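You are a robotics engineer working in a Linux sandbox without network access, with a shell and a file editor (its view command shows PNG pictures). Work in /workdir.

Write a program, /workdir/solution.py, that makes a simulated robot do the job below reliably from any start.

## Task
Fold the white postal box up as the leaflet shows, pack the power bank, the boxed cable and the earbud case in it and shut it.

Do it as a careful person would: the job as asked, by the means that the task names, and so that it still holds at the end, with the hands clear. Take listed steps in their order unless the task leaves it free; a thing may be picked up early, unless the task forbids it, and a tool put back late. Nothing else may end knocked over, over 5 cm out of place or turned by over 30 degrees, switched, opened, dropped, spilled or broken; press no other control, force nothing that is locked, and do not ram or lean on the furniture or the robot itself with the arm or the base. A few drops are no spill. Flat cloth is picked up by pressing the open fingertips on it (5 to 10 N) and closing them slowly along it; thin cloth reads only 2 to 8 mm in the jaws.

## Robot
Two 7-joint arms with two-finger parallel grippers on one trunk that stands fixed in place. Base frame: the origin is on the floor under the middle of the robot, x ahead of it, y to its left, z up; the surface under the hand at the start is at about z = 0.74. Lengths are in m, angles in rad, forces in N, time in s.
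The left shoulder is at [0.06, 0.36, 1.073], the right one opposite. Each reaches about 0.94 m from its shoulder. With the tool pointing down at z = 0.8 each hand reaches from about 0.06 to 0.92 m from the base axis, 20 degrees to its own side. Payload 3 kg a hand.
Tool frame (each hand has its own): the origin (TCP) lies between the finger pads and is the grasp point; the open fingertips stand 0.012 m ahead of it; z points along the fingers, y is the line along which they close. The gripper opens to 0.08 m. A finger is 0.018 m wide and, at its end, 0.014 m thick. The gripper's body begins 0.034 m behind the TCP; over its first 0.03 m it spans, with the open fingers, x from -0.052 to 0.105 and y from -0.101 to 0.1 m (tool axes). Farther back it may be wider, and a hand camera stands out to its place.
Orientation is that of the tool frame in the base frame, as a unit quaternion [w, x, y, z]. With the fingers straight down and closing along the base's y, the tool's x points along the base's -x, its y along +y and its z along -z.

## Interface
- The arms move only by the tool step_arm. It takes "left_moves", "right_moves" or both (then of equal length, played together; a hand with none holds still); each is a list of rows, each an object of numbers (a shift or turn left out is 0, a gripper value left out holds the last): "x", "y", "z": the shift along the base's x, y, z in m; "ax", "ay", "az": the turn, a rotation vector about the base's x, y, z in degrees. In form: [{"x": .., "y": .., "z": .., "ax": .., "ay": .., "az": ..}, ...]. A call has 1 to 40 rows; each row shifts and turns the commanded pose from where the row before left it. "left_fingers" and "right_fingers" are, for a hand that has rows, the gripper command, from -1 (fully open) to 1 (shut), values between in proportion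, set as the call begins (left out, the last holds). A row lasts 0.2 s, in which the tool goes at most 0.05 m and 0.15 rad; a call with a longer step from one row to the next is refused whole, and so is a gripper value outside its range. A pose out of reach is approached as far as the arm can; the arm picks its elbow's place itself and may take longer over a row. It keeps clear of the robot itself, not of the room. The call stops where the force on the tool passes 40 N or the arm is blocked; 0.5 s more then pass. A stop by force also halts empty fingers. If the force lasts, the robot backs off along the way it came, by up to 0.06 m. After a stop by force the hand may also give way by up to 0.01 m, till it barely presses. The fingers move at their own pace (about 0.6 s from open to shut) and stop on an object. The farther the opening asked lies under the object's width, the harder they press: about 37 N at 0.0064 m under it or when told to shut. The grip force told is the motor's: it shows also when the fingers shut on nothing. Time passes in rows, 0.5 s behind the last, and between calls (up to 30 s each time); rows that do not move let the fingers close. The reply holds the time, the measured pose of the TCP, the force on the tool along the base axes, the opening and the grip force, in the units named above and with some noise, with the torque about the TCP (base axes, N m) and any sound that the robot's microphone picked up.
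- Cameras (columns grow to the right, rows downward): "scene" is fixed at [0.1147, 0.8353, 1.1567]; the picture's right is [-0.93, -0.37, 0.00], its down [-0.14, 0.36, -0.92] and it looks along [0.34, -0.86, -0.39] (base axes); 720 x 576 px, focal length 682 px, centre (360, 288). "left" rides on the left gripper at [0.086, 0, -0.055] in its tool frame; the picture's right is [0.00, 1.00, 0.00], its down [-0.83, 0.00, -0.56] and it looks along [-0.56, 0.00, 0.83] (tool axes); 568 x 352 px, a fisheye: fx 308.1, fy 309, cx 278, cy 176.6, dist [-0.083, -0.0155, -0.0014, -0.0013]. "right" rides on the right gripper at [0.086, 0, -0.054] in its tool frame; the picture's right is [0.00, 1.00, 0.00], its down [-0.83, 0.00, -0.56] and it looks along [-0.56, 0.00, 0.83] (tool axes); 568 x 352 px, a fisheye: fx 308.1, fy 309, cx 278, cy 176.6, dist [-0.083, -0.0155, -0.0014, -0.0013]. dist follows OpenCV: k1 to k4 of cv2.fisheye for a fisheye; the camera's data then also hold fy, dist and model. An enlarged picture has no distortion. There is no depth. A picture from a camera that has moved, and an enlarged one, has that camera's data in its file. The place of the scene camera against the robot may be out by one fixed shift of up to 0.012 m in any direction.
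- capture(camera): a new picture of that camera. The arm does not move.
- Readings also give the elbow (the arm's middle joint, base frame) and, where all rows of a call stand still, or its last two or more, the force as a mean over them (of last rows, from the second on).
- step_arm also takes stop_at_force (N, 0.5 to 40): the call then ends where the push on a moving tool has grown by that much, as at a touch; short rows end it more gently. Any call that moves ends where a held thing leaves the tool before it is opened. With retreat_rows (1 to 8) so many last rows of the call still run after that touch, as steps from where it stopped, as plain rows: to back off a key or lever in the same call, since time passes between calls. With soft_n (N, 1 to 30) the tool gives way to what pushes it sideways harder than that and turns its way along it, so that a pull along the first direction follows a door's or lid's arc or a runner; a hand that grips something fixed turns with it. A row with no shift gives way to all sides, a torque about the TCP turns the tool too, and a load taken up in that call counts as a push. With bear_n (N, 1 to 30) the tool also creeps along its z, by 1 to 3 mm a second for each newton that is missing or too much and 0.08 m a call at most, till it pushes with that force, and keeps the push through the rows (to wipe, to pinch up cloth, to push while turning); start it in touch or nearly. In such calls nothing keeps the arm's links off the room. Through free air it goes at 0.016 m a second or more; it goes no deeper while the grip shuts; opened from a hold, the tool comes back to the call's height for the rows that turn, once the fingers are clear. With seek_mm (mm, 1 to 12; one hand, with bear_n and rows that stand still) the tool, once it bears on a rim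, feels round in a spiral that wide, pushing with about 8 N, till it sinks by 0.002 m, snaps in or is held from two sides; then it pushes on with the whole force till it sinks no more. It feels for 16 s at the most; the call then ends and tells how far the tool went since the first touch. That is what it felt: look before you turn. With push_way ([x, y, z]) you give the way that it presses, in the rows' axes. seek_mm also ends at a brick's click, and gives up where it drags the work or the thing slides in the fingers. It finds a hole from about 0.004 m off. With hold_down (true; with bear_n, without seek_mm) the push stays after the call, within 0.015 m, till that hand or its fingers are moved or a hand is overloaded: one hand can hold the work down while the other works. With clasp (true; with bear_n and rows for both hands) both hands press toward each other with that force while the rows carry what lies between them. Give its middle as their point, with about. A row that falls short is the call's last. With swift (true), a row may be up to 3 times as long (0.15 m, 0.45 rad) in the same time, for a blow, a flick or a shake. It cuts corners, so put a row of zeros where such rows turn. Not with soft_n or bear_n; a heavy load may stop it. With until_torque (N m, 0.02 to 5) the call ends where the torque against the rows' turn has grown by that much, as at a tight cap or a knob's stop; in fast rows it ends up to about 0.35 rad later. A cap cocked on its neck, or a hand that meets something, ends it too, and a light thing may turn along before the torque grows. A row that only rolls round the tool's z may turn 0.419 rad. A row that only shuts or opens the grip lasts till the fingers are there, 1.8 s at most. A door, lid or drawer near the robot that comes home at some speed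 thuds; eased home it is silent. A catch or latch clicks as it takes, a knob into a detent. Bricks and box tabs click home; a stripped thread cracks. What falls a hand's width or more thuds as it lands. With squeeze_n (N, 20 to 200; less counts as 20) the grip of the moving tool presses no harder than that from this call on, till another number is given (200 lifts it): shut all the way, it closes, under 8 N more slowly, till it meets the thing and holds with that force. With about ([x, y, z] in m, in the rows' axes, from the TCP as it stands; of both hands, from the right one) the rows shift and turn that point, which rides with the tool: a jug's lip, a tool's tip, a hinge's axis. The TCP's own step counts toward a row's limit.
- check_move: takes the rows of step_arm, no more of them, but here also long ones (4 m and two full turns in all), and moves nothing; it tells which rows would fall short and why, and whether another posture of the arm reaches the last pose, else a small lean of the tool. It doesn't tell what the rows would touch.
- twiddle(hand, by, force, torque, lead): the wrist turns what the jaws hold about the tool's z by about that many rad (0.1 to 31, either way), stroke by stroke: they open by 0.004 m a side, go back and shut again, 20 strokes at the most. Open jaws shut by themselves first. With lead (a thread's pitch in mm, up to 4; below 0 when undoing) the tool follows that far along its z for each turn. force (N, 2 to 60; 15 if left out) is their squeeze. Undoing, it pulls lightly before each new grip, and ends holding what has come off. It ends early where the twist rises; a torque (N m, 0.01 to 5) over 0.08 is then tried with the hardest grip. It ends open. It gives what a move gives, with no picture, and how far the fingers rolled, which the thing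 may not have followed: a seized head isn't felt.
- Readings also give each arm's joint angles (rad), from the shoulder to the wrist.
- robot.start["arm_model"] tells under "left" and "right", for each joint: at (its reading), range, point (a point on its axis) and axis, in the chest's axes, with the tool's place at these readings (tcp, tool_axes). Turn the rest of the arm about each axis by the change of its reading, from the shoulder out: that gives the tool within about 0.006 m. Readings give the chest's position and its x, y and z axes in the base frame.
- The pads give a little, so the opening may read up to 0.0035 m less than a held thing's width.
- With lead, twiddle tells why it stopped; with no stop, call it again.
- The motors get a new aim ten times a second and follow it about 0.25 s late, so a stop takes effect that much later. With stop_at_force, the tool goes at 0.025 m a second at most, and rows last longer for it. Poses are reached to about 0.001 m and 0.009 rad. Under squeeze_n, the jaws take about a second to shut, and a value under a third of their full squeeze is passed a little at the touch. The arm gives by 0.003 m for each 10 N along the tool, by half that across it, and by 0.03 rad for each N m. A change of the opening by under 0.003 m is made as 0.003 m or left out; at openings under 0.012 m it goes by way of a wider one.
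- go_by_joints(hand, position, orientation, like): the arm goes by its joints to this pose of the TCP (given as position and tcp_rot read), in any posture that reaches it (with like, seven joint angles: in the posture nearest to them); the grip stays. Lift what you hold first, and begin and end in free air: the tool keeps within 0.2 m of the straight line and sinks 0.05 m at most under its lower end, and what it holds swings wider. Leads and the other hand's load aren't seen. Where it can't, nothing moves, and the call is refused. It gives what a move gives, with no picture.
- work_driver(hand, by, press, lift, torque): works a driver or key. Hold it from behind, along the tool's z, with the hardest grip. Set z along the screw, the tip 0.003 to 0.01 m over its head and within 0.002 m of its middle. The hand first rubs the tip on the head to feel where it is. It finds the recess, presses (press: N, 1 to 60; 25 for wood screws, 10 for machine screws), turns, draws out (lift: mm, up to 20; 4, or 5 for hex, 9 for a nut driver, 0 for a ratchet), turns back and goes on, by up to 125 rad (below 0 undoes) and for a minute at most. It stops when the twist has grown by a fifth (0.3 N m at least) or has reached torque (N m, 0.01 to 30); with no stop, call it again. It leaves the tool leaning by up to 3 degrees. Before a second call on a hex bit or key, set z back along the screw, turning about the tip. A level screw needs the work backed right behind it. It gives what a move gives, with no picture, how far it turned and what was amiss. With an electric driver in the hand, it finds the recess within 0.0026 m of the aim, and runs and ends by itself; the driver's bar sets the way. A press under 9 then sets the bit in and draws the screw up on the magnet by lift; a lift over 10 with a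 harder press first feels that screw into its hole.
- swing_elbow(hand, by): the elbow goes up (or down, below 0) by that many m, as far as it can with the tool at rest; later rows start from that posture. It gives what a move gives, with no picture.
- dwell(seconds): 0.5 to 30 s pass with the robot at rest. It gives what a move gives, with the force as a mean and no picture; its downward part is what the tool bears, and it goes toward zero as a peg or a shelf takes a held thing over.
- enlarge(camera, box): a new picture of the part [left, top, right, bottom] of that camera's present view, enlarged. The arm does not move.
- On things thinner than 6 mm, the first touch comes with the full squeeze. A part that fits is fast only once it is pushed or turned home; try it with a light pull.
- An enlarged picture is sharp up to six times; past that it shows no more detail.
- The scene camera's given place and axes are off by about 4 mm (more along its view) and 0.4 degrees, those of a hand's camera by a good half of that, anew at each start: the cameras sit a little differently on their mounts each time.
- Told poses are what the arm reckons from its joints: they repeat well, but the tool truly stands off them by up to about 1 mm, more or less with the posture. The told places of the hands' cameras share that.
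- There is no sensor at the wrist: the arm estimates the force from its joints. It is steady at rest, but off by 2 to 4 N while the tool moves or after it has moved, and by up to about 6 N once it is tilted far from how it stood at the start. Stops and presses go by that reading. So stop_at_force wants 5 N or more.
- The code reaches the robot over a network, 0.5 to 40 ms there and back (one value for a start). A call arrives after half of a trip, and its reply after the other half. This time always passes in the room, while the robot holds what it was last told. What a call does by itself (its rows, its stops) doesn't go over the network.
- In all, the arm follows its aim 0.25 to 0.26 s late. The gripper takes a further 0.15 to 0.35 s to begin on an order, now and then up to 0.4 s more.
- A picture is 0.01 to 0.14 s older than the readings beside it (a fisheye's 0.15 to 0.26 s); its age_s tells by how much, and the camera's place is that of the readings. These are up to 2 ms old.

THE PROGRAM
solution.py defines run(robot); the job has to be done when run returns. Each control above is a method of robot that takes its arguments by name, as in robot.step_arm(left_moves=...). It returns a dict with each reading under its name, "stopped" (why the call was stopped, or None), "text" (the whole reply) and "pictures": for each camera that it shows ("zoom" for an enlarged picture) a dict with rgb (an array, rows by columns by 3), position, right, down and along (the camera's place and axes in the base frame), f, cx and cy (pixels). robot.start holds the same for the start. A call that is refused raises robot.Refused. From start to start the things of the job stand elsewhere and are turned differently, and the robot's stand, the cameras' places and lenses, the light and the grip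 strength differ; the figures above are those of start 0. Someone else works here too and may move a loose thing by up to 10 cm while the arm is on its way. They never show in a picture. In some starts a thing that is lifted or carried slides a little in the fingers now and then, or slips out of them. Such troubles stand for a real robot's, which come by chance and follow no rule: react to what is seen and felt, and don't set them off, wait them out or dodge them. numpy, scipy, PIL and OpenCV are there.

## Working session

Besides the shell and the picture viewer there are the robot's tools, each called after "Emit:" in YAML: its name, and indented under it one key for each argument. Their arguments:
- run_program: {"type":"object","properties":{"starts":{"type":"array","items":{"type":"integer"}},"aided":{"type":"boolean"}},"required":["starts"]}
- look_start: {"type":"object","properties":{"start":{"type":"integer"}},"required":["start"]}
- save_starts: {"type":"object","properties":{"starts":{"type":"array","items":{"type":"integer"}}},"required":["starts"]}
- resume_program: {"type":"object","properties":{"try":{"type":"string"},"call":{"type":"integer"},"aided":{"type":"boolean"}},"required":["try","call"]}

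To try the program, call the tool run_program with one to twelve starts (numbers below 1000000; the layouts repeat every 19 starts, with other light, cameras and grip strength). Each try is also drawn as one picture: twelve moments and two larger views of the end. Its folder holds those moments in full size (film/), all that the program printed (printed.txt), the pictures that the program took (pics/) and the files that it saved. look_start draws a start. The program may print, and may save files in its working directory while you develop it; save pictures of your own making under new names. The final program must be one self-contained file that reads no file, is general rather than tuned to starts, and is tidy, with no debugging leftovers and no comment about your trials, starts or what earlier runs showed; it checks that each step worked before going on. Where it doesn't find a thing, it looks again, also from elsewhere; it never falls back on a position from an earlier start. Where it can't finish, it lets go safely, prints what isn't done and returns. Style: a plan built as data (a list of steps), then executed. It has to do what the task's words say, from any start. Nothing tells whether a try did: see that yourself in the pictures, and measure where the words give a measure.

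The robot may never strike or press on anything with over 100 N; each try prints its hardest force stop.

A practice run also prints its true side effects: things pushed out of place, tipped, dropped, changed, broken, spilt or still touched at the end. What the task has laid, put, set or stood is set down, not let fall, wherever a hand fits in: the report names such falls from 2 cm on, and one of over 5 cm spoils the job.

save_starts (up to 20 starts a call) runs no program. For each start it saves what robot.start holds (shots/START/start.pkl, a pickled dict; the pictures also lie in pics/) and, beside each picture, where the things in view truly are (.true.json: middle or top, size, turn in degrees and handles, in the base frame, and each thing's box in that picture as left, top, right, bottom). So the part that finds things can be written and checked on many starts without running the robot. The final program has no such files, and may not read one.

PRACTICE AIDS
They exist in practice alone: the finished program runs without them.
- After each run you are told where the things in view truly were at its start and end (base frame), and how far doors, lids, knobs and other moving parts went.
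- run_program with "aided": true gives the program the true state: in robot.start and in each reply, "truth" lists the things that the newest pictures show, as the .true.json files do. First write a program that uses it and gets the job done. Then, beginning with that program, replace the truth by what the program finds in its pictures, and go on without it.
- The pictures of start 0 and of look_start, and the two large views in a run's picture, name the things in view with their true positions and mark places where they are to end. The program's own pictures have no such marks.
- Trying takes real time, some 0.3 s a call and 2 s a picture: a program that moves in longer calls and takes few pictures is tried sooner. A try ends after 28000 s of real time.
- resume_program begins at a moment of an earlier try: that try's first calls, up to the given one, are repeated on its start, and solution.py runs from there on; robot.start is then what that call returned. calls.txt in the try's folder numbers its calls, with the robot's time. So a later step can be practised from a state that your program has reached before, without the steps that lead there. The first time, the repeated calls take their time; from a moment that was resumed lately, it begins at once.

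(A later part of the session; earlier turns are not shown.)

```bash
cd /workdir; ls; ls dev | head -100; wc -l dev/core.py dev/eyes.py dev/fold.py dev/log.py; cat mk.sh mkd.sh lg.sh res.sh
```

```text
__pycache__
dev
lg.sh
mk.sh
mkd.sh
pics
pr.sh
res.sh
runs
shots
solution.py
start0
summ.py
tr.sh
core.py
core_old.py
core_v10.py
core_v7.py
core_v8.py
core_v9.py
dbg.py
e1.py
e10.py
e11.py
e12.py
e13.py
e14.py
e15.py
e16.py
e17.py
e18.py
e19.py
e2.py
e20.py
e21.py
e22.py
e23.py
e24.py
e25.py
e3.py
e4.py
e5.py
e6.py
e7.py
e8.py
e9.py
ears.py
ed.py
emu.py
eyes.py
eyes_new.py
eyes_v3.py
eyes_v4.py
eyes_v7.py
eyes_v8.py
eyes_v9.py
fold.py
fold_old.py
fold_onehand.py
fold_v10.py
fold_v2.py
fold_v3.py
fold_v4.py
fold_v5.py
fold_v6.py
fold_v7.py
fold_v8.py
fold_v9.py
g1.py
g2.py
itemtest.py
k1.py
kin.py
kin2.py
lay.py
lib0.py
log.py
masks.py
mont.py
o1.py
o2.py
pinch.py
piv.py
post.py
redo.py
redo2.py
redo3.py
s1.py
show.py
strokes.py
t2.py
t3.py
t4.py
tab.py
tr.py
v1.py
v2.py
v3.py
vis0.py
vt.py
x1.py
x10.py
x2.py
x3.py
x4.py
x5.py
x6.py
x7.py
x8.py
x9.py
zoom.py
  156 dev/core.py
  283 dev/eyes.py
  880 dev/fold.py
   90 dev/log.py
 1409 total
#!/bin/bash
cd /workdir; cat "$@" > solution.py; python3 -m py_compile solution.py
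#!/bin/bash
# usage: mkd.sh "python dict args for CFG" [extra files]
cd /workdir; c="$1"; shift; cat dev/core.py dev/eyes.py dev/fold.py dev/dbg.py dev/log.py "$@" > solution.py; echo "CFG.update($c)" >> solution.py; python3 -m py_compile solution.py
#!/bin/bash
# usage: lg.sh RUN from to : log lines of plan steps from..to
d=/workdir/runs/$1; [ -d $d ] || d=$(ls -d /workdir/runs/$1* | tail -1); awk -v a=$2 -v b=${3:-$2} '/^=====/{on=($2>=a&&$2<=b)} on' $d/log.txt | sed -e 's/  */ /g; s/\[ /[/g; s/ step / /' | cut -c1-${W:-170}
#!/bin/bash
# usage: res.sh RUN STEP "cfg" [extra]  -> builds solution.py resuming at plan step STEP of that run; prints the call
cd /workdir; d=runs/$1; [ -d $d ] || d=$(ls -d runs/$1* | tail -1); st=$2; c="$3"; shift 3; ./mkd.sh "first=$st,$c" "$@"
python3 - $d/st$st.pkl <<'P'
import sys,base64,zlib,pickle
b=open(sys.argv[1],'rb').read(); open('solution.py','a').write("CFG['state']=%r\n"%base64.b64encode(zlib.compress(b)).decode()); print(sys.argv[1],'call',pickle.loads(b)['call'])
P
```

```bash
cd /workdir; cat dev/core.py
```

```text
"""Fold the postal box, pack the three things in it and shut it."""
from collections import namedtuple
from contextlib import suppress
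from itertools import product

import cv2
import numpy as np
from scipy.ndimage import binary_fill_holes
from scipy.optimize import least_squares
from scipy.spatial.transform import Rotation

HANDS = ("left", "right")
TABLE_Z = 0.74
DOWN = np.diag([-1.0, 1.0, -1.0])
ELBOW_UP = [0.0, -0.3, 0.0, 2.6, 0.0, 0.85, 0.0]
ELBOW_OUT = [-1.0, 0.65, 1.35, 2.5, -0.85, 0.85, 0.97]      # leaves room for the other wrist
TIP = 12            # the fingertips stand this far ahead of the TCP
SHOULDER = (0.06, 0.36)
ELBOW_ROOM = 0.305  # nearer to its shoulder than this, a hand can only stay low over the table
REACH = 0.785       # and farther from it, the wrist doesn't get


def sin(degrees):
    return np.sin(np.radians(degrees))


def cos(degrees):
    return np.cos(np.radians(degrees))


def turn(axis, degrees):
    return Rotation.from_euler(axis, degrees, degrees=True).as_matrix()


def steps(first, last, most):
    """Values from first to last, both included, at most `most` apart."""
    return np.linspace(first, last, int(np.ceil(abs(last - first) / most)) + 1)


def off_shoulder(place):
    """The shortest shift that gives the elbow room with the hand at `place`."""
    way = np.array([place[0] - SHOULDER[0], place[1] - np.copysign(SHOULDER[1], place[1]), 0])
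    return way * max(ELBOW_ROOM / np.linalg.norm(way) - 1, 0)


class Failed(Exception):
    """A step did not do what it should."""


class Slipped(Failed):
    """A move ended because what was between the jaws came free."""


# ---------------------------------------------------------------- moving the arms

class Arms:
    """Turns lists of poses (place in m, rotation matrix) into rows for step_arm."""

    def __init__(self, robot):
        self.robot = robot
        self.last, self.sounds = robot.start, ""
        self.aim = {hand: self.pose(hand) for hand in HANDS}

    def pose(self, hand):
        w, x, y, z = self.last[hand + "_tcp_rot"]
        return np.array(self.last[hand + "_position"]), Rotation.from_quat([x, y, z, w]).as_matrix()

    def force(self, hand):
        return np.array(self.last[hand + "_force"])

    def opening(self, hand):
        return 1000 * self.last[hand + "_opening"]

    def rows(self, hand, poses, pace, spin):
        """The poses passed row by row, no more than `pace` mm and `spin` degrees apart."""
        out, (p, r) = [], self.aim[hand]
        for q, s in poses:
            w = Rotation.from_matrix(s @ r.T).as_rotvec()
            n = int(np.ceil(max(1e-6, 1000 * np.linalg.norm(q - p) / pace, np.degrees(np.linalg.norm(w)) / spin)))
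            out += [(p + (q - p) * k / n, Rotation.from_rotvec(w * k / n).as_matrix() @ r) for k in range(1, n + 1)]
            p, r = q, s
        return out

    def deltas(self, hand, path):
        out, (p, r) = [], self.aim[hand]
        for q, s in path:
            w = Rotation.from_matrix(s @ r.T).as_rotvec(degrees=True)
            out.append(dict(zip(("x", "y", "z", "ax", "ay", "az"), map(float, (*(q - p), *w)))))
            p, r = q, s
        return out

    def move(self, goals, pace=40, spin=8, jaws=None, rest=0, **options):
        """Takes each hand of `goals` through its poses; `jaws` gives openings in mm."""
        paths = {hand: self.rows(hand, poses or [self.aim[hand]], pace, spin) for hand, poses in goals.items()}
        length = max(map(len, paths.values())) + rest
        paths = {hand: path + [path[-1]] * (length - len(path)) for hand, path in paths.items()}
        for hand, width in (jaws or {}).items():
            options[hand + "_fingers"] = float(1 - width / 40)
        for i in range(0, length, 40):
            moves = {hand + "_moves": self.deltas(hand, path[i:i + 40]) for hand, path in paths.items()}
            self.last = self.robot.step_arm(**moves, **options)
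            self.sounds += str(self.last.get("heard", ""))
            trouble = self.last["stopped"] or next((v for k, v in self.last.items() if "out of reach" in k), None)
            if trouble:
                self.aim.update({hand: self.pose(hand) for hand in paths})
                raise (Slipped if "left the tool" in trouble else Failed)("the arm stopped: %s" % trouble)
            self.aim.update({hand: path[i:i + 40][-1] for hand, path in paths.items()})

    def by_joints(self, hand, pose, posture, roll):
        """Takes the hand to the pose, if possible in that posture, with the wrist turned on by `roll` degrees."""
        x, y, z, w = map(float, Rotation.from_matrix(pose[1]).as_quat())
        like = [*posture[:6], posture[6] + float(np.radians(roll))]
        for _ in range(2):
            with suppress(self.robot.Refused):
                self.last = self.robot.go_by_joints(hand=hand, position=pose[0].tolist(), orientation=[w, x, y, z], like=like)
                self.aim[hand] = self.pose(hand)
                return
            self.move({hand: [pose]})

    def reckon(self, hand):
        """For a hand at rest in free air: catches up with its true aim, which creeps a little under load."""
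        if np.linalg.norm(self.aim[hand][0] - self.pose(hand)[0]) > 0.002:
            self.aim[hand] = self.pose(hand)

    def grip(self, hand, width, **options):
        self.move({hand: []}, jaws={hand: width}, **options)

    def wait(self, seconds):
        self.last = self.robot.dwell(seconds=seconds)


class Frame:
    """The box's own axes, in mm: origin on the table under the middle of its floor, x away from
    the robot, y toward the lid. With the lid on the robot's right they are a mirror image, and
    the two arms swap their parts."""

    def __init__(self, x, y, yaw):
        self.x, self.y, self.yaw = x, y, yaw
        self.mirror = 1 if cos(yaw) > 0 else -1
        self.origin = np.array([x, y, TABLE_Z])
        self.axes = turn("z", yaw) @ np.diag([self.mirror, 1, 1])
        self.lid_hand, self.front_hand = HANDS[::self.mirror]

    def world(self, point):
        return self.origin + np.asarray(point, float) @ self.axes.T / 1000

    def local(self, point):
        return 1000 * (np.asarray(point, float) - self.origin) @ self.axes

    def pose(self, point, yaw, lean=(0, 0), part=(0, 0)):
        """The tool's pose that puts a part of the fingertips at `point`. The fingers point down, the
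        camera is toward -x turned by `yaw`, and the wrist leans toward +x and +y by `lean` degrees.
        `part` is the way from the middle of the tips to that part, before the leaning."""
        tilt = turn("y", lean[0]) @ turn("x", -lean[1])
        place = np.asarray(point, float) - tilt @ [*part, -TIP]
        return self.world(place), self.axes @ tilt @ turn("z", yaw) @ DOWN @ np.diag([1, self.mirror, 1])
```

```bash
cd /workdir; cat dev/eyes.py
```

```text
# ---------------------------------------------------------------- the things, in mm

HALF = 1.4          # half the card's thickness; the creases lie this high over the table
ITEMS = {"earbud case": (56, 44), "power bank": (98, 46), "boxed cable": (92, 44)}
ITEM_HEIGHT = 21
TINTS = {           # log(red / blue) and log(red / green), less those of the table
    "table": (0, 0), "card": (-0.44, -0.21),
    "earbud case": (-0.87, -0.06), "power bank": (0.3, 0.55), "boxed cable": (-1.1, -0.82),
}


def dotted(corners, gap=5):
    """Points all round a polygon, about `gap` apart."""
    ends = np.array(corners, float)
    return np.concatenate([a + (b - a) * t[:, None] for a, b in zip(ends, np.roll(ends, -1, 0))
                           for t in [np.linspace(0, 1, int(np.linalg.norm(b - a) / gap) + 1, endpoint=False)]])


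def cut_blank():
    """For each panel: the panel it hangs on, a point of its crease, the way out from there, its rim."""
    panels = {}
    for name, parent, crease, half in (
            ("floor", None, 1, [(101.6, -76.6), (101.6, 76.6)]),
            ("front wall", "floor", -76.6, [(102, -121.6), (102, -76.6)]),
            ("wall top", "front wall", -121.6, [(97, -128.5), (97, -119.8)]),
            ("inner wall", "wall top", -128.5, [(39, -172), (39, -175), (72, -175), (72, -172), (96, -172), (96, -128.5)]),
            ("back wall", "floor", 76.6, [(101, 76.6), (101, 121.6)]),
            ("lid", "back wall", 121.6, [(97, 121.6), (97, 264.6)]),
            ("lid flap", "lid", 264.6, [(92, 264.6), (81.5, 301.5)])):
        panels[name] = parent, (0, crease), (0, np.sign(crease)), dotted(half + [(-x, y) for x, y in half[::-1]])
    for side, word in SIDES.items():
        for name, parent, crease, corners in (
                ("side", "floor", (101.6, 0), [(101.6, -73.1), (146.5, -73.1), (146.5, 73.1), (101.6, 73.1)]),
                ("front ear", word + "side", (0, -73.1), [(104.5, -73.1), (104.5, -133), (136, -133), (145, -114), (145, -73.1)]),
                ("back ear", word + "side", (0, 73.1), [(104.5, 73.1), (145, 73.1), (145, 108), (136, 126), (104.5, 126)]),
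                ("wing", "lid", (97, 0), [(97, 126), (108, 131), (120, 143), (134, 168), (134, 244), (97, 258)])):
            crease = np.multiply(crease, (side, 1))
            panels[word + name] = parent, crease, np.sign(crease), dotted(np.multiply(corners, (side, 1))[::side])
    return panels


SIDES = {1: "far ", -1: "near "}
PANELS = cut_blank()
PLACE = {"x": 0.01, "y": 0.01, "yaw": 3}
MOUNTS = {hand: ["%s camera %d" % (hand, i) for i in range(6)] for hand in HANDS}


def placed(state):
    return Frame(state["x"], state["y"], state["yaw"])


def folded(state):
    """Each panel's rim and normal in the base frame, with the box placed and folded as `state` says."""
    box = placed(state)
    moves, faces = {None: (box.axes, 1000 * box.origin + [0, 0, HALF])}, {}
    for name, (parent, crease, out, rim) in PANELS.items():
        rot, shift = moves[parent]
        fold = cv2.Rodrigues(np.radians(state.get(name, 0)) * np.array([out[1], -out[0], 0.0]))[0]
        rot, shift = moves[name] = rot @ fold, shift + rot @ ((np.eye(3) - fold)[:, :2] @ crease)
        faces[name] = (rim @ rot[:, :2].T + shift) / 1000, rot[:, 2]
    return faces


def hanging_on(name):
    """The panel and all those that turn with it."""
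    return [name] + [n for child, panel in PANELS.items() if panel[0] == name for n in hanging_on(child)]


# ---------------------------------------------------------------- seeing

Place = namedtuple("Place", "middle angle doubt")
CELL = 0.0025
GRID = np.stack(np.meshgrid(np.arange(0.1, 1.1, CELL), np.arange(-0.9, 0.9, CELL), indexing="ij"), -1)


def sample(image, pixels):
    pixels = pixels.astype(np.float32)
    return cv2.remap(image, pixels[..., 0], pixels[..., 1], cv2.INTER_LINEAR)


def block(pose, *spans):
    """Points that fill a block, given by its spans in mm along the axes of a tool at `pose`."""
    return pose[0] + np.stack(np.meshgrid(*(np.linspace(*span, 7) for span in spans)), -1).reshape(-1, 3) @ pose[1].T / 1000


def cells(points):
    """Column and row in GRID of points of the base frame."""
    return np.round((np.asarray(points)[..., :2] - GRID[0, 0])[..., ::-1] / CELL).astype(np.int32)


class Picture:
    """A picture of a hand's camera, with its pixels sorted by their tint."""

    def __init__(self, hand, shot, state, hidden):
        """`hidden` lists clouds of points behind which nothing can be seen."""
        self.hand, self.shot = hand, shot
        rgb = shot["rgb"].astype(np.float32)
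        self.blue = cv2.GaussianBlur(rgb[..., 2], (0, 0), 0.7)
        level = np.log(cv2.GaussianBlur(rgb, (0, 0), 0.9) + 4)
        tint, lit = level[..., :1] - level[..., :0:-1], level.max(-1) > np.log(32)
        cover = np.zeros(lit.shape, np.uint8)
        for cloud in hidden:
            ahead = cloud[(cloud - shot["position"]) @ shot["along"] > 0.01]
            if len(ahead):
                cv2.fillConvexPoly(cover, cv2.convexHull(np.int32(self.project(state, ahead))), 1)
        lit &= cover == 0
        warm = lit & (tint[..., 0] > 0.36) & (np.abs(tint[..., 1] - 0.45 * tint[..., 0]) < 0.1)
        tint = tint - (np.median(tint[warm], 0) if warm.any() else (0.55, 0.25))
        off = np.array([np.hypot(tint[..., 0] - a, 1.5 * (tint[..., 1] - b)) for a, b in TINTS.values()])
        self.shows = {name: np.float32(lit & (off.argmin(0) == i) & (off[i] < (0.6 if name in ITEMS else 0.35))) for i, name in enumerate(TINTS)}
        self.shows["anything"] = np.float32(lit)

    def camera(self, state):
        """The camera's place and axes, corrected for how it sits on its mount."""
        axes = np.array([self.shot[key] for key in ("right", "down", "along")], float)
        error = np.array([state[key] for key in MOUNTS[self.hand]])
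        return self.shot["position"] + error[:3] @ axes / 1000, cv2.Rodrigues(np.radians(error[3:]))[0] @ axes

    def project(self, state, points):
        (place, axes), shot = self.camera(state), self.shot
        seen = (points - place) @ axes.T
        off = np.linalg.norm(seen[..., :2], axis=-1, keepdims=True) + 1e-9
        angle = np.arctan2(off, seen[..., 2:])
        near = np.minimum(angle, 1.15)
        radius = angle * np.polyval([*shot["dist"][::-1], 1], near ** 2)
        return seen[..., :2] / off * radius * (shot["f"], shot["fy"]) + (shot["cx"], shot["cy"])

    def from_above(self, state, name, height, grid=GRID):
        """Where on a level plane, `height` mm over the table, the picture shows that tint."""
        points = np.dstack([grid, np.full(grid.shape[:2], TABLE_Z + height / 1000)])
        return sample(self.shows[name], self.project(state, points)) > 0.5

    def standing(self, state, name, floor, grid):
        """Where that item stands on a level plane: its top shows there, and the table or the card doesn't show at its foot."""
        top, foot = floor + ITEM_HEIGHT - 3, floor + 7
        return self.from_above(state, name, top, grid) & ~self.from_above(state, "table", foot, grid) & ~self.from_above(state, "card", foot, grid)

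    def rims(self, state, faces):
        """The rim, in pixels, of each panel's face toward the camera."""
        place = self.camera(state)[0]
        rims = [rim + np.sign((place - rim[0]) @ normal) * HALF / 1000 * normal for rim, normal in faces.values()]
        return np.split(self.project(state, np.concatenate(rims)), np.cumsum([len(rim) for rim in rims])[:-1])

    def outline(self, state):
        """All rim points, the way out of their panel, that panel's name, and which lie on the white outline.
        The outside of the finished front takes the table's tint, so the white ends at its top."""
        faces = folded(state)
        rims = dict(zip(faces, self.rims(state, faces)))
        cover, ways = np.zeros(self.blue.shape, np.float32), []
        for rim in rims.values():
            cv2.fillPoly(cover, [np.int32(8 * rim)], 1, shift=3)
            way = (np.roll(rim, -1, 0) - np.roll(rim, 1, 0))[:, ::-1] * (1, -1) * np.sign(cv2.contourArea(np.float32(rim), True))
            ways.append(way / (np.linalg.norm(way, axis=1, keepdims=True) + 1e-9))
        rim, normal = faces["front wall"]
        if state["wall top"] and normal @ (self.camera(state)[0] - rim[0]) < 0:
            for name, white in (("front wall", 0), ("wall top", 1)):
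                cv2.fillPoly(cover, [np.int32(8 * rims[name])], white, shift=3)
        points, ways = np.concatenate(list(rims.values())), np.concatenate(ways)
        inside, *outside = sample(cover, points[:, None] + ways[:, None] * [[-2], [2.5], [6]]).T
        return points, ways, np.repeat(list(rims), list(map(len, rims.values()))), (inside > 0.5) & (np.max(outside, 0) < 0.2)

    def edges(self, state, reach, panels):
        """For points on the outline: their numbers, the nearby edge from card to table, and the way out."""
        points, ways, names, outer = self.outline(state)
        along = np.arange(-reach - 3, reach + 3.1, 0.5)
        across = points[:, None] + ways[:, None] * along[:, None]
        card, table, blue = (sample(image, across) for image in (self.shows["card"], self.shows["table"], self.blue))
        drop = (blue[:, 5:-7] - blue[:, 7:-5]) * (card[:, :-12] > 0.5) * (table[:, 12:] > 0.5)
        best = (drop * (1 - 0.3 * np.abs(along[6:-6]) / reach)).argmax(1)
        weight = np.maximum(drop, 0) ** 2 * (np.abs(np.arange(drop.shape[1]) - best[:, None]) <= 2)
        found = np.flatnonzero(outer & np.isin(names, panels) & (weight.max(1) > 25))
        offset = weight[found] @ along[6:-6] / weight[found].sum(1)
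        return found, points[found] + ways[found] * offset[:, None], ways[found]

    def agreement(self, state, panels=tuple(PANELS)):
        """How many points of these panels' rims lie on an edge of the card, and how many pixels of their faces on card
        and on bare table. The outside of a wall is lit by the table and takes its tint, so that doesn't count against it."""
        faces, place = folded(state), self.camera(state)[0]
        cover, shaded = np.zeros((2, *self.blue.shape), np.uint8)
        for pixels, (name, (rim, normal)) in zip(self.rims(state, faces), faces.items()):
            if name in panels:
                outside = normal @ (place - rim[0]) < 0 and normal[2] > -0.5
                cv2.fillPoly(shaded if outside else cover, [np.int32(8 * pixels)], 1, shift=3)
        points, ways, names, _ = self.outline(state)
        across = (points[:, None] + ways[:, None] * [[-2], [2]])[np.isin(names, panels)]
        card, table, blue = (sample(image, across) for image in (self.shows["card"], self.shows["table"], self.blue))
        step = np.clip(4 * np.abs(np.log((blue[:, 0] + 1) / (blue[:, 1] + 1))), 0, 1)
        return np.array([card[:, 0] @ (0.6 * table[:, 1] + 0.4 * step),
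                         self.shows["card"][cover + shaded > 0].sum(), self.shows["table"][cover > shaded].sum()])


def fitted(state, pictures, leeway, reaches=(8, 4, 2), panels=tuple(PANELS)):
    """The state that lays the box's outline best on the pictures; `leeway` tells how far each number may be off."""
    def changed(by):
        return {**state, **{key: state[key] + step * size for (key, size), step in zip(leeway.items(), by)}}

    def misfit(by):
        trial = changed(by)
        faces = folded(trial)
        return np.concatenate([0.7 * by] + [((np.concatenate(picture.rims(trial, faces))[found] - edge) * way).sum(1)
                                            for picture, (found, edge, way) in zip(pictures, edges)])

    by = np.zeros(len(leeway))
    for reach in reaches:
        edges = [picture.edges(changed(by), reach, panels) for picture in pictures]
        by = np.clip(least_squares(misfit, by, loss="cauchy", f_scale=reach / 3, max_nfev=8).x, -4, 4)
    return changed(by)


def likeness(state, pictures, panels=tuple(PANELS)):
    return sum(picture.agreement(state, panels) for picture in pictures) @ (1, 0.03, -0.06)


def find_box(state, pictures, yaws, within):
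    """The state with the box moved to where its footprint matches the pictures best."""
    table = np.any([picture.from_above(state, "table", 2) for picture in pictures], 0)
    card = np.any([picture.from_above(state, "card", 2) for picture in pictures], 0)
    seen, best = np.float32(np.where(table, -1, card & within))[::2, ::2], (-np.inf, state)
    for yaw in yaws:
        shape = np.zeros((140, 140), np.float32)
        for rim, _ in folded({**state, "x": 0, "y": 0, "yaw": yaw}).values():
            cv2.fillPoly(shape, [np.int32(np.round(rim[:, 1::-1] / (2 * CELL) + 70))], 1)
        template = 2 * shape - cv2.dilate(shape, np.ones((9, 9)))
        scores = cv2.filter2D(seen, -1, template, borderType=cv2.BORDER_CONSTANT)
        if scores.max() > best[0]:
            x, y = GRID[::2, ::2][np.unravel_index(scores.argmax(), scores.shape)]
            best = scores.max(), {**state, "x": x, "y": y, "yaw": yaw}
    return best[1]


def find_table(state, pictures):
    """The cells of the table's top on which nothing tall stands, and all the cells within its edges.
    Wood that doesn't lie level with the top shows in a different cell in each picture."""
    wood, seen = (np.sum([picture.from_above(state, name, 0) for picture in pictures], 0) for name in ("table", "anything"))
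    bare = np.uint8((wood > 0) & (2 * wood >= seen) | footprint(state, 10))
    bare = binary_fill_holes(cv2.morphologyEx(bare, cv2.MORPH_OPEN, np.ones((12, 12))))
    top = cv2.morphologyEx(np.uint8(bare), cv2.MORPH_OPEN, np.ones((100, 100)))
    require(top.any(), "the table isn't found")
    return top > 0, cv2.fillConvexPoly(np.zeros_like(top), cv2.convexHull(cv2.findNonZero(top)), 1) > 0


def find_item(state, picture, name, within):
    """The item's middle, the direction of its length, and by how many mm its size is off; None if it isn't in view."""
    def largest_patch(grid, allowed):
        patch = np.uint8(picture.standing(state, name, 0, grid) & allowed)
        _, labels, stats, _ = cv2.connectedComponentsWithStats(cv2.morphologyEx(patch, cv2.MORPH_CLOSE, np.ones((5, 5))))
        return grid[labels == 1 + stats[1:, 4].argmax()] if len(stats) > 1 else None

    rough = largest_patch(GRID, within)
    if rough is None:
        return None
    grid = rough.mean(0) + np.stack(np.meshgrid(*[np.arange(-0.08, 0.08, 0.0006)] * 2, indexing="ij"), -1)
    column, row = np.moveaxis(np.clip(cells(grid), 0, np.array(within.shape[::-1]) - 1), -1, 0)
    patch = largest_patch(grid, within[row, column])
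    if patch is None:
        return None
    middle, size, angle = cv2.minAreaRect(np.float32(1000 * patch))
    doubt = np.abs(np.sort(size)[::-1] - ITEMS[name]).max()
    return Place(np.array(middle) / 1000, (angle + 90 * (size[1] > size[0])) % 180, doubt) if doubt < 25 else None


def sticking_out(state, picture, name, pose):
    """How far the item in the jaws of a tool at `pose` reaches toward the camera, in mm."""
    along = np.arange(0, 85)
    line = (pose[0] + along[:, None] / 1000 * pose[1][:, 0])[None, :, :2]
    return (along * picture.standing(state, name, 1000 * (pose[0][2] - TABLE_Z) - TIP - 6, line)).max()


def measured(state, pictures, moved, leeway):
    """The state brought up to date with the pictures; `moved` gives, for panels that were moved, the angles to try.
    Two panels are tried together, more of them one after the other."""
    loose = {panel for name in moved for panel in hanging_on(name)}
    if leeway:
        state = fitted(state, pictures, leeway, (20, 8, 3), [name for name in PANELS if name not in loose])
    groups = [list(moved)] if len(moved) == 2 else [[name] for name in moved]
    for number, names in enumerate(groups):
        later = {panel for (name,) in groups[number + 1:] for panel in hanging_on(name)}
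        panels = [panel for panel in PANELS if panel not in later]
        trials = ({**state, **dict(zip(names, angles))} for angles in product(*(moved[name][::2 * len(names)] for name in names)))
        state = max(trials, key=lambda trial: likeness(trial, pictures, panels))
    return fitted(state, pictures, {**leeway, **dict.fromkeys(moved, 4)}, (4, 2))
```

```bash
cd /workdir; sed -n 1,440p dev/fold.py
```

```text
# ---------------------------------------------------------------- the job

FINGER = 14                     # a fingertip's thickness
SAFE = 80                       # the fingertips travel at this height
LOW = 34                        # and at this one close to a shoulder
PUSH = 15                       # the force in N against a flap's edge that lifts it by friction
HOLD = 26                       # and the force that holds the box down meanwhile
GRIP = 6                        # an item is held with the fingertips this far over its bottom
FRONT = (45, 6.9, 43.5)         # front wall, wall top and inner wall
LOCKED = {"front wall": 89.5, "wall top": 82, "inner wall": 97,
          **{word + name: 90 for word in SIDES.values() for name in ("side", "front ear")}}
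ANY_ANGLE = range(124)
BERTHS = {                      # where each item's middle is to lie, and how far behind that it is gripped
    "earbud case": (0, -27, 0), "power bank": (-49, 3, 18), "boxed cable": (49, 3, 18),
}
ROOM = Frame(0, 0, 0)
OWN_SIDE = dict(zip(HANDS, (1, -1)))
OTHER = dict(zip(HANDS, HANDS[::-1]))

# What a stretch of work needs, in the box's axes: the rectangles that have to
# be free of items, and the outermost points that each wrist is taken to.
Work = namedtuple("Work", "room lid_wrist front_wrist")
ON_FRONT = Work([(-195, 195, -250, 375), (-90, 90, -315, 0)], [(0, 55)], [(-150, -150), (157, -88)])
ON_BACK = Work([(-195, 195, -130, 375)], [], [(157, 88), (104, 156)])
ON_LID = Work(ON_BACK.room, [(-65, 372), (106, 317), (49, 21)], [(49, 21), (0, 102)])


def from_shoulder(hand, places):
    return np.linalg.norm(places - np.multiply(SHOULDER, (1, OWN_SIDE[hand])), axis=-1)


def chain(lengths, angles):
    """The end of a row of panels folded by `angles`: how far out, how high, and its slope."""
    slopes = np.cumsum(angles)
    return np.dot(lengths, cos(slopes)), np.dot(lengths, sin(slopes)), slopes[-1]


def patch(polygons, margin=0):
    """The cells of GRID within `margin` mm of these polygons."""
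    free = np.ones(GRID.shape[:2], np.uint8)
    for polygon in polygons:
        cv2.fillPoly(free, [cells(polygon)], 0)
    return cv2.distanceTransform(free, cv2.DIST_L2, 5) * CELL * 1000 <= margin


def rectangle(frame, left, right, front, back):
    return frame.world([(left, front, 0), (right, front, 0), (right, back, 0), (left, back, 0)])


def footprint(state, margin):
    return patch([rim for rim, _ in folded(state).values()], margin)


def require(condition, complaint):
    if not condition:
        raise Failed(complaint)


class Flap:
    """A flap's place, and how the outer finger's pad meets its edge."""

    def __init__(self, box, hinge, out, yaw, aside, width=80):
        """The wrist leans `aside` degrees toward the camera, so that one corner of the pad is the lowest."""
        self.box, self.hinge, self.out = box, np.array(hinge), np.array(out)
        self.yaw, self.aside, self.width = yaw, aside, width
        self.outward = box.axes @ [*out, 0]

    def pose(self, along, up, tilt=2.5):
        """The tool's pose with the pad's corner that far out from the hinge and that high.
        The wrist is tilted a little away from the flap, so that this corner bites into its edge."""
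        camera = -np.array([cos(self.yaw), sin(self.yaw)])
        part = self.width / 2 * self.out + 8.5 * np.sign(self.aside) * camera
        lean = self.aside * camera + tilt * self.out
        return self.box.pose((*(self.hinge + along * self.out), up), self.yaw, lean, part)

    def corner(self, pose):
        """How far out and how high the pad's corner is with the tool at `pose`."""
        place, rot = self.pose(0, 0)
        point = self.box.local(pose[0] + pose[1] @ rot.T @ (self.box.world((*self.hinge, 0)) - place))
        return (point[:2] - self.hinge) @ self.out, point[2]


class Job:
    def __init__(self, robot):
        self.robot, self.arms = robot, Arms(robot)
        self.state = dict.fromkeys([*PLACE, *PANELS, *MOUNTS["left"], *MOUNTS["right"]], 0.0)
        self.unsure = {}            # panels moved since the last look, and the angles that they may stand at
        self.items = {}             # where each item was last seen
        self.holds = {}             # where each hand holds the box down
        self.load = None            # how to put back the item that is being carried
        self.postures = ELBOW_OUT, ELBOW_OUT        # of the arms at the lid's end and at the front
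        self.table = self.within = self.target = self.room = None
        self.attempt = 0

    @property
    def box(self):
        return placed(self.state)

    # ------------------------------------------------------------ getting about

    def go(self, hand, poses, **options):
        self.holds.pop(hand, None)
        self.arms.move({hand: poses}, **options)

    def insist(self, hand, pose, **options):
        """Goes on to the pose although the card, slipping between the fingers, ends the move early."""
        for _ in range(20):
            with suppress(Slipped):
                return self.go(hand, [pose], **options)
        raise Failed("the hand doesn't get on")

    def raised(self, pose, height):
        return np.array([*pose[0][:2], max(pose[0][2], TABLE_Z + (height + TIP) / 1000)]), pose[1]

    def rise(self, hand, height=SAFE, **options):
        shift = off_shoulder(self.arms.aim[hand][0])
        if np.linalg.norm(shift) > 0.005:
            place, rot = self.raised(self.arms.aim[hand], LOW)
            self.insist(hand, (place, rot), **options)
            self.insist(hand, (place + shift, rot), **options)
        above = self.raised(self.arms.aim[hand], height)
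        if above[0][2] > self.arms.aim[hand][0][2] + 0.002:
            self.insist(hand, above, **options)

    def in_lane(self, pose, y):
        """The same pose at travelling height in the lane at y, off the other hand."""
        x, _, z = self.box.local(pose[0])
        return self.raised((self.box.world((x, y, z)), pose[1]), SAFE)

    def leave(self, hand, lane):
        self.rise(hand)
        self.go(hand, [self.in_lane(self.arms.aim[hand], lane)])

    def park(self, hand, y, yaw, posture=ELBOW_OUT):
        """Takes the hand aside and gives its arm a fresh posture there."""
        pose = placed({**self.target, "x": max(self.target["x"], 0.46)}).pose((0, y, max(170, self.height("floor") + 45)), yaw)
        with suppress(Failed):
            self.rise(hand)
            self.go(hand, [(pose[0], self.arms.aim[hand][1])], jaws={hand: 80})
        require(self.arms.pose(hand)[0][2] > TABLE_Z + SAFE / 1000, "the hand doesn't come clear of the box")
        self.arms.by_joints(hand, pose, posture, -abs(yaw))

    def freshen(self, *postures):
        self.postures = postures or self.postures
        for hand in HANDS:
            with suppress(Failed):
                self.rise(hand, pace=15)
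        self.park(self.box.lid_hand, 330, -90, self.postures[0])
        self.park(self.box.front_hand, -135, 90, self.postures[1])

    def press(self, hand, spot, yaw, lean, force, width=80):
        """Brings the fingertips down on the flat card, till they press straight down with that force."""
        def at(height):
            return self.box.pose((*spot, height), yaw, lean)

        hop = 14 if np.linalg.norm(self.arms.aim[hand][0] - at(0)[0]) < 0.03 else SAFE
        self.rise(hand, hop)
        self.go(hand, [at(hop)], jaws={hand: width})
        self.go(hand, [at(14)], pace=25)
        free = self.arms.force(hand) * [1, 1, 0]
        self.go(hand, [at(2 * HALF - 0.2 * force)], pace=4, rest=1)
        for _ in range(3):
            lack = [0, 0, force] - (self.arms.force(hand) - free)
            if np.abs(lack).max() < 3:
                break
            place, rot = self.arms.aim[hand]
            self.go(hand, [(place - lack * [0.0003, 0.0003, 0.00025], rot)], pace=3, rest=1)

    def hold(self, hand, spot, yaw, lean, force, width=80):
        """One hand holds the box down there, and the other looks where the box lies then."""
        if self.holds.get(hand) != (spot, yaw, lean):
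            self.stand_back(OTHER[hand])
            self.press(hand, spot, yaw, lean, force, width)
            self.look(OTHER[hand])
            off = self.arms.pose(hand)[0] - self.box.pose((*spot, 0), yaw, lean)[0]
            require(np.linalg.norm(off[:2]) < 0.008, "the box has moved")
            self.holds[hand] = spot, yaw, lean

    def let_go(self):
        """Puts back what is carried, and takes the hands off the box and apart, the higher one first."""
        if self.load and self.in_jaws(*self.load[:2]):
            with suppress(Failed):
                self.put(*self.load)
        self.load = None
        for hand in sorted(HANDS, key=lambda hand: -self.arms.pose(hand)[0][2]):
            self.arms.aim[hand], opening = self.arms.pose(hand), self.arms.opening(hand)
            with suppress(Failed):
                if opening > 3:
                    self.insist(hand, self.arms.aim[hand], jaws={hand: 80 if self.unsure else min(opening + 7, 80)}, squeeze_n=200)
                self.rise(hand, pace=15)
                place, rot = self.arms.aim[hand]
                place = place + [0, 0.04 * OWN_SIDE[hand], 0]
                self.insist(hand, (place + off_shoulder(place), rot))

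    # ------------------------------------------------------------ looking

    def picture(self, hand):
        own, other, jaw = self.arms.pose(hand), self.arms.pose(OTHER[hand]), self.arms.opening(hand) / 2
        hidden = [block(other, (-36, 36), (-104, 104), (-125, -32)), block(other, (-55, 55), (-55, 55), (-300, -50))]
        hidden += [block(own, (-11, 11), (max(jaw - 2, 30) * side, 66 * side), (-30, 13)) for side in SIDES]
        return Picture(hand, self.robot.capture(camera=hand)["pictures"][hand], self.state, hidden)

    def stand_back(self, hand, view=None):
        """Takes the hand to where it sees the box from its own end and is out of the other's way."""
        view = view or (self.box.pose((0, -135, 170), 90) if hand == self.box.front_hand else self.box.pose((0, 330, 170), -90))
        (place, rot), view = self.arms.aim[hand], (view[0] + off_shoulder(view[0]), view[1])
        if np.linalg.norm(place - view[0]) > 0.01 or np.abs(rot - view[1]).max() > 0.05:
            self.go(hand, [self.raised((place, rot), SAFE), (view[0], rot), view], jaws={hand: 80}, rest=1)
            self.arms.reckon(hand)

    def believe(self, guess, pictures):
        """Measures where the box lies and how the panels stand that were moved, if the pictures bear that out."""
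        hidden = self.holds and "front wall" in self.unsure     # too little else shows beside the holding hand
        state = measured(guess, pictures, self.unsure, {} if hidden else PLACE)
        on_edge, on_card, on_table = sum(picture.agreement(state) for picture in pictures) / len(pictures)
        require(on_edge > 50 and on_table < 0.08 * on_card, "the box doesn't lie as expected")
        self.state, self.unsure = state, {}

    def views(self, *hands):
        for hand in hands:
            self.stand_back(hand)
        return list(map(self.picture, hands))

    def look(self, *hands):
        self.believe(self.state, self.views(*hands))

    def look_over_lid(self):
        """Looks from above the lid, whose raised flap would hide it from farther back."""
        self.stand_back(self.box.lid_hand, self.box.pose((0, 220, 190), -90, (0, -15)))
        self.believe(self.state, [self.picture(self.box.lid_hand)])

    def find_box_again(self, pictures):
        found = find_box(self.state, pictures, self.state["yaw"] + steps(-45, 45, 3), self.table)
        self.believe(max(self.state, found, key=lambda state: likeness(state, pictures)), pictures)

    def height(self, name):
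        """How high the panel and what hangs on it reach over the flat card."""
        faces = folded(self.state)
        top = max(faces[panel][0][:, 2].max() for panel in hanging_on(name) if "ear" not in panel.split())
        return 1000 * (top - TABLE_Z) - HALF

    def overview(self):
        """Pictures of the whole table from high above; each attempt takes them from elsewhere."""
        pictures, y = [], 200 + 50 * (self.attempt % 3)
        self.holds.clear()
        self.arms.move({hand: [self.raised(self.arms.aim[hand], 350)] for hand in HANDS}, jaws=dict.fromkeys(HANDS, 80))
        for x, lean in ((470, 0), (410, 22)):
            self.arms.move({hand: [ROOM.pose((x, y * side, 390), 0, (lean, 0))] for hand, side in OWN_SIDE.items()}, rest=1)
            pictures += map(self.picture, HANDS)
        return pictures

    def find_items(self, pictures):
        """Notes where the pictures show the items, and returns the names of those that they don't."""
        lost = []
        for name in ITEMS:
            places = [place for picture in pictures for place in [find_item(self.state, picture, name, self.within)] if place]
            if places:
                self.items[name] = min(places, key=lambda place: place.doubt)
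            else:
                lost.append(name)
        return lost

    def survey(self):
        """Finds the blank, the table's free top and the items, and learns from the blank how the cameras sit."""
        pictures = self.overview()
        for hand, side in OWN_SIDE.items():
            self.arms.by_joints(hand, ROOM.pose((450, 200 * side, 230), -90 * side), ELBOW_OUT, -90)
        self.arms.wait(0.5)
        close_ups = list(map(self.picture, HANDS))
        state = fitted(find_box(self.state, pictures, range(-178, 180, 3), True), pictures, PLACE)
        mounts = {key: 2.5 if i < 3 else 0.3 for hand in HANDS for i, key in enumerate(MOUNTS[hand])}
        self.believe(fitted(state, pictures + close_ups, {**PLACE, **mounts}, (6, 3, 2)), pictures + close_ups)
        self.table, self.within = find_table(self.state, pictures)
        lost = self.find_items(pictures + close_ups)
        require(not lost, "not found: " + ", ".join(lost))

    def take_stock(self):
        """After a mishap: lets go, finds the box and the items anew, and puts the box back where it is worked."""
        self.let_go()
        if not self.target:
            return
        self.freshen()
        pictures = self.overview()
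        self.find_items(pictures)
        self.find_box_again(pictures)
        self.freshen()
        self.look(*HANDS)
        if self.state["back wall"] < 20 and self.astray() > 30:
            self.clear_the_way()
            self.drag()

    # ------------------------------------------------------------ making room

    def outline_of(self, name):
        (length, width), item = ITEMS[name], self.items[name]
        return rectangle(Frame(*item.middle, item.angle), -length / 2, length / 2, -width / 2, width / 2)

    def on_the_way(self, share):
        """The state with the box dragged that share of the way to its target."""
        spin = (self.target["yaw"] - self.state["yaw"] + 180) % 360 - 180
        return {**self.state, "yaw": self.state["yaw"] + share * spin,
                **{key: self.state[key] + share * (self.target[key] - self.state[key]) for key in "xy"}}

    def astray(self):
        """How far the box's ends lie off their target; along the box it matters half as much."""
        ends = np.array([(0, -175, 0), (0, 300, 0)])
        return np.abs((placed(self.target).local(self.box.world(ends)) - ends) * (1, 0.5, 0)).max()

    def make_room(self, work):
        """Picks a place for the box where the hands reach all that this work needs, and clears it."""
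        def cost(target):
            box, strain = placed(target), 0
            cramped = patch([rectangle(box, -168, 202, -195, 320)]) & ~self.table
            for hand, points in ((box.lid_hand, work.lid_wrist), (box.front_hand, work.front_wrist)):
                for point in points:
                    distance = from_shoulder(hand, box.world((*point, 0))[:2])
                    strain += max(ELBOW_ROOM - distance, 0, distance - REACH)
            return abs(target["x"] - wish["x"]) + abs(target["y"] - wish["y"]) / 2 + CELL * cramped.sum() / 20 + 30 * strain

        mirror, self.room = self.box.mirror, work.room
        wish = self.target or {"x": 0.5, "y": -0.06 * mirror, "yaw": 90 - 90 * mirror}
        self.target = min(({**wish, "x": x, "y": y * mirror} for x in steps(0.35, 0.72, 0.005) for y in steps(-0.26, 0.08, 0.01)), key=cost)
        self.clear_the_way()

    def clear_the_way(self):
        """Sets aside the items that lie where the box is dragged and worked, or too close to a shoulder."""
        needed = patch([rectangle(placed(self.target), *sides) for sides in self.room])
        for share in steps(0, 1, 0.2):
            needed |= footprint(self.on_the_way(share), 20)
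        for name in sorted(ITEMS, key=lambda name: -abs(self.items[name].middle[1])):
            in_the_way = (patch([self.outline_of(name)]) & needed).any() or off_shoulder(self.items[name].middle).any()
            if in_the_way and not self.in_box(name):
                hand, lean = self.approach(name)
                taken = needed | ~self.table | patch([self.outline_of(other) for other in ITEMS if other != name], 15)
                room = cv2.distanceTransform(np.uint8(~taken), cv2.DIST_L2, 5) * CELL * 1000
                handy = (GRID[..., 0] > 0.39) & (np.abs(GRID[..., 1] - 0.35 * OWN_SIDE[hand]) < 0.27) & (from_shoulder(hand, GRID) < 0.74)
                spots = GRID[handy & (room > ITEMS[name][0] / 2 + 20)]
                require(len(spots), "there is no room for the %s" % name)
                spot = spots[np.linalg.norm(spots - self.items[name].middle, axis=1).argmin()]
                self.pick(hand, name, LOW)
                self.put(hand, name, ROOM.pose((*1000 * spot, 0), 0, (lean, 0)), LOW)
                self.withdraw(hand)

    def drag(self):
        """Drags the box to its target with fingertips pressed on it. Once walls stand in the way one hand has to do.
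        The wrists go ahead of the fingertips, which would otherwise dig in."""
        grips, ways = {self.box.lid_hand: ((0, 205), -90)}, {}
        if self.height("floor") < 30:
            grips[self.box.front_hand] = (0, -50), 90
        else:
            self.withdraw(self.box.front_hand)
        for hand, (spot, yaw) in grips.items():
            lean = 0, 8 * np.sign(self.box.local(placed(self.target).world((*spot, 0)))[1] - spot[1])
            self.press(hand, spot, yaw, lean, 11, 60)
            way = [placed(self.on_the_way(share)).pose((*spot, 0), yaw, lean) for share in steps(0, 1, min(2 / self.astray(), 0.5))]
            ways[hand] = [(place + self.arms.aim[hand][0] - way[0][0], rot) for place, rot in way]
        self.arms.move(ways, bear_n=9)
        self.arms.move({hand: [self.raised(self.arms.aim[hand], SAFE)] for hand in grips}, pace=20, rest=1)
        for hand in grips:
            self.arms.reckon(hand)
        self.state = self.on_the_way(1)
        self.freshen()
        self.find_box_again(self.views(*HANDS))

    def square_up(self, tolerance):
        self.freshen()
        self.look(self.box.front_hand)
        for limit in (tolerance, 7, tolerance, tolerance):
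            if self.astray() <= limit:
                break
            self.drag()
        require(self.astray() < tolerance + 5, "the box doesn't follow the fingers")

    # ------------------------------------------------------------ handling the items

    def withdraw(self, hand):
        """Takes the hand up and to its own side, clear of the leaflet."""
        self.rise(hand, 170)
        place, rot = self.arms.aim[hand]
        self.go(hand, [(np.array([max(self.target["x"], 0.43), 0.33 * OWN_SIDE[hand], place[2]]), rot)])

    def in_jaws(self, hand, name):
        return abs(self.arms.opening(hand) - ITEMS[name][1]) < 5

    def look_at(self, hand, name):
        near = np.linalg.norm(GRID - self.items[name].middle, axis=-1) < 0.17
        seen = find_item(self.state, self.picture(hand), name, self.within & near)
        require(seen, "the %s isn't where it was expected" % name)
        self.items[name] = seen

    def approach(self, name, offset=0):
        """Brings a hand over the item, `offset` mm from its middle toward what is to be its back end. Close to
        the shoulder the wrist leans away from it, along the item. Returns the hand and that lean."""
        hand = HANDS[int(self.items[name].middle[1] < 0)]
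        side, blocked = OWN_SIDE[hand], self.within & ~self.table
        toward_camera = offset if hand == self.box.lid_hand else -offset

        def lean(yaw):
            return 20 * np.sign(off_shoulder(self.items[name].middle) @ (cos(yaw), sin(yaw), 0))

        def over(height, yaw):
            item = self.items[name]
            yaw += (item.angle - yaw + 90) % 180 - 90
            along = np.array([cos(yaw), sin(yaw)])
            return ROOM.pose((*(1000 * item.middle - toward_camera * along), height), yaw, lean(yaw) * along)

        def beside(height):
            place, rot = over(height, yaw)
            return place + off_shoulder(place), rot

        def awkward(yaw):
            place, rot = over(0, yaw)
            return abs(yaw * side + 60) + (patch([[place, place + 0.1 * rot[:, 0]]], 30) & blocked).sum()

        self.withdraw(OTHER[hand])
        self.withdraw(hand)
        yaw = min((y for y in self.items[name].angle + np.array([-360, -180, 0, 180]) if -180 < y * side < 60), key=awkward)
        (x, _, _), (place, rot) = self.arms.aim[hand][0], beside(170)
        self.arms.by_joints(hand, (self.arms.aim[hand][0], rot), ELBOW_UP, yaw * side)
        self.go(hand, [(np.array([x, *place[1:]]), rot), beside(150)], jaws={hand: 80}, squeeze_n=200, rest=3)
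        self.look_at(hand, name)
        for _ in range(4):
            before, height = self.items[name].middle, LOW if lean(yaw) else 60
            self.go(hand, [beside(height), over(height, yaw)], rest=3)
            self.look_at(hand, name)
            if np.linalg.norm(self.items[name].middle - before) < 0.008:
                break
        self.go(hand, [over(height, yaw)], jaws={hand: ITEMS[name][1] + 22})
        return hand, lean(yaw)

    def pick(self, hand, name, clearance):
        """Takes the item under the hand across its width."""
        place, rot = self.arms.aim[hand]
        foot = np.array([*place[:2], TABLE_Z + TIP / 1000]), rot
        self.go(hand, [self.raised(foot, GRIP)], pace=5, stop_at_force=12)
        self.arms.grip(hand, 0, squeeze_n=20)
        self.arms.wait(0.5)
        require(self.in_jaws(hand, name), "the %s isn't in the jaws" % name)
```

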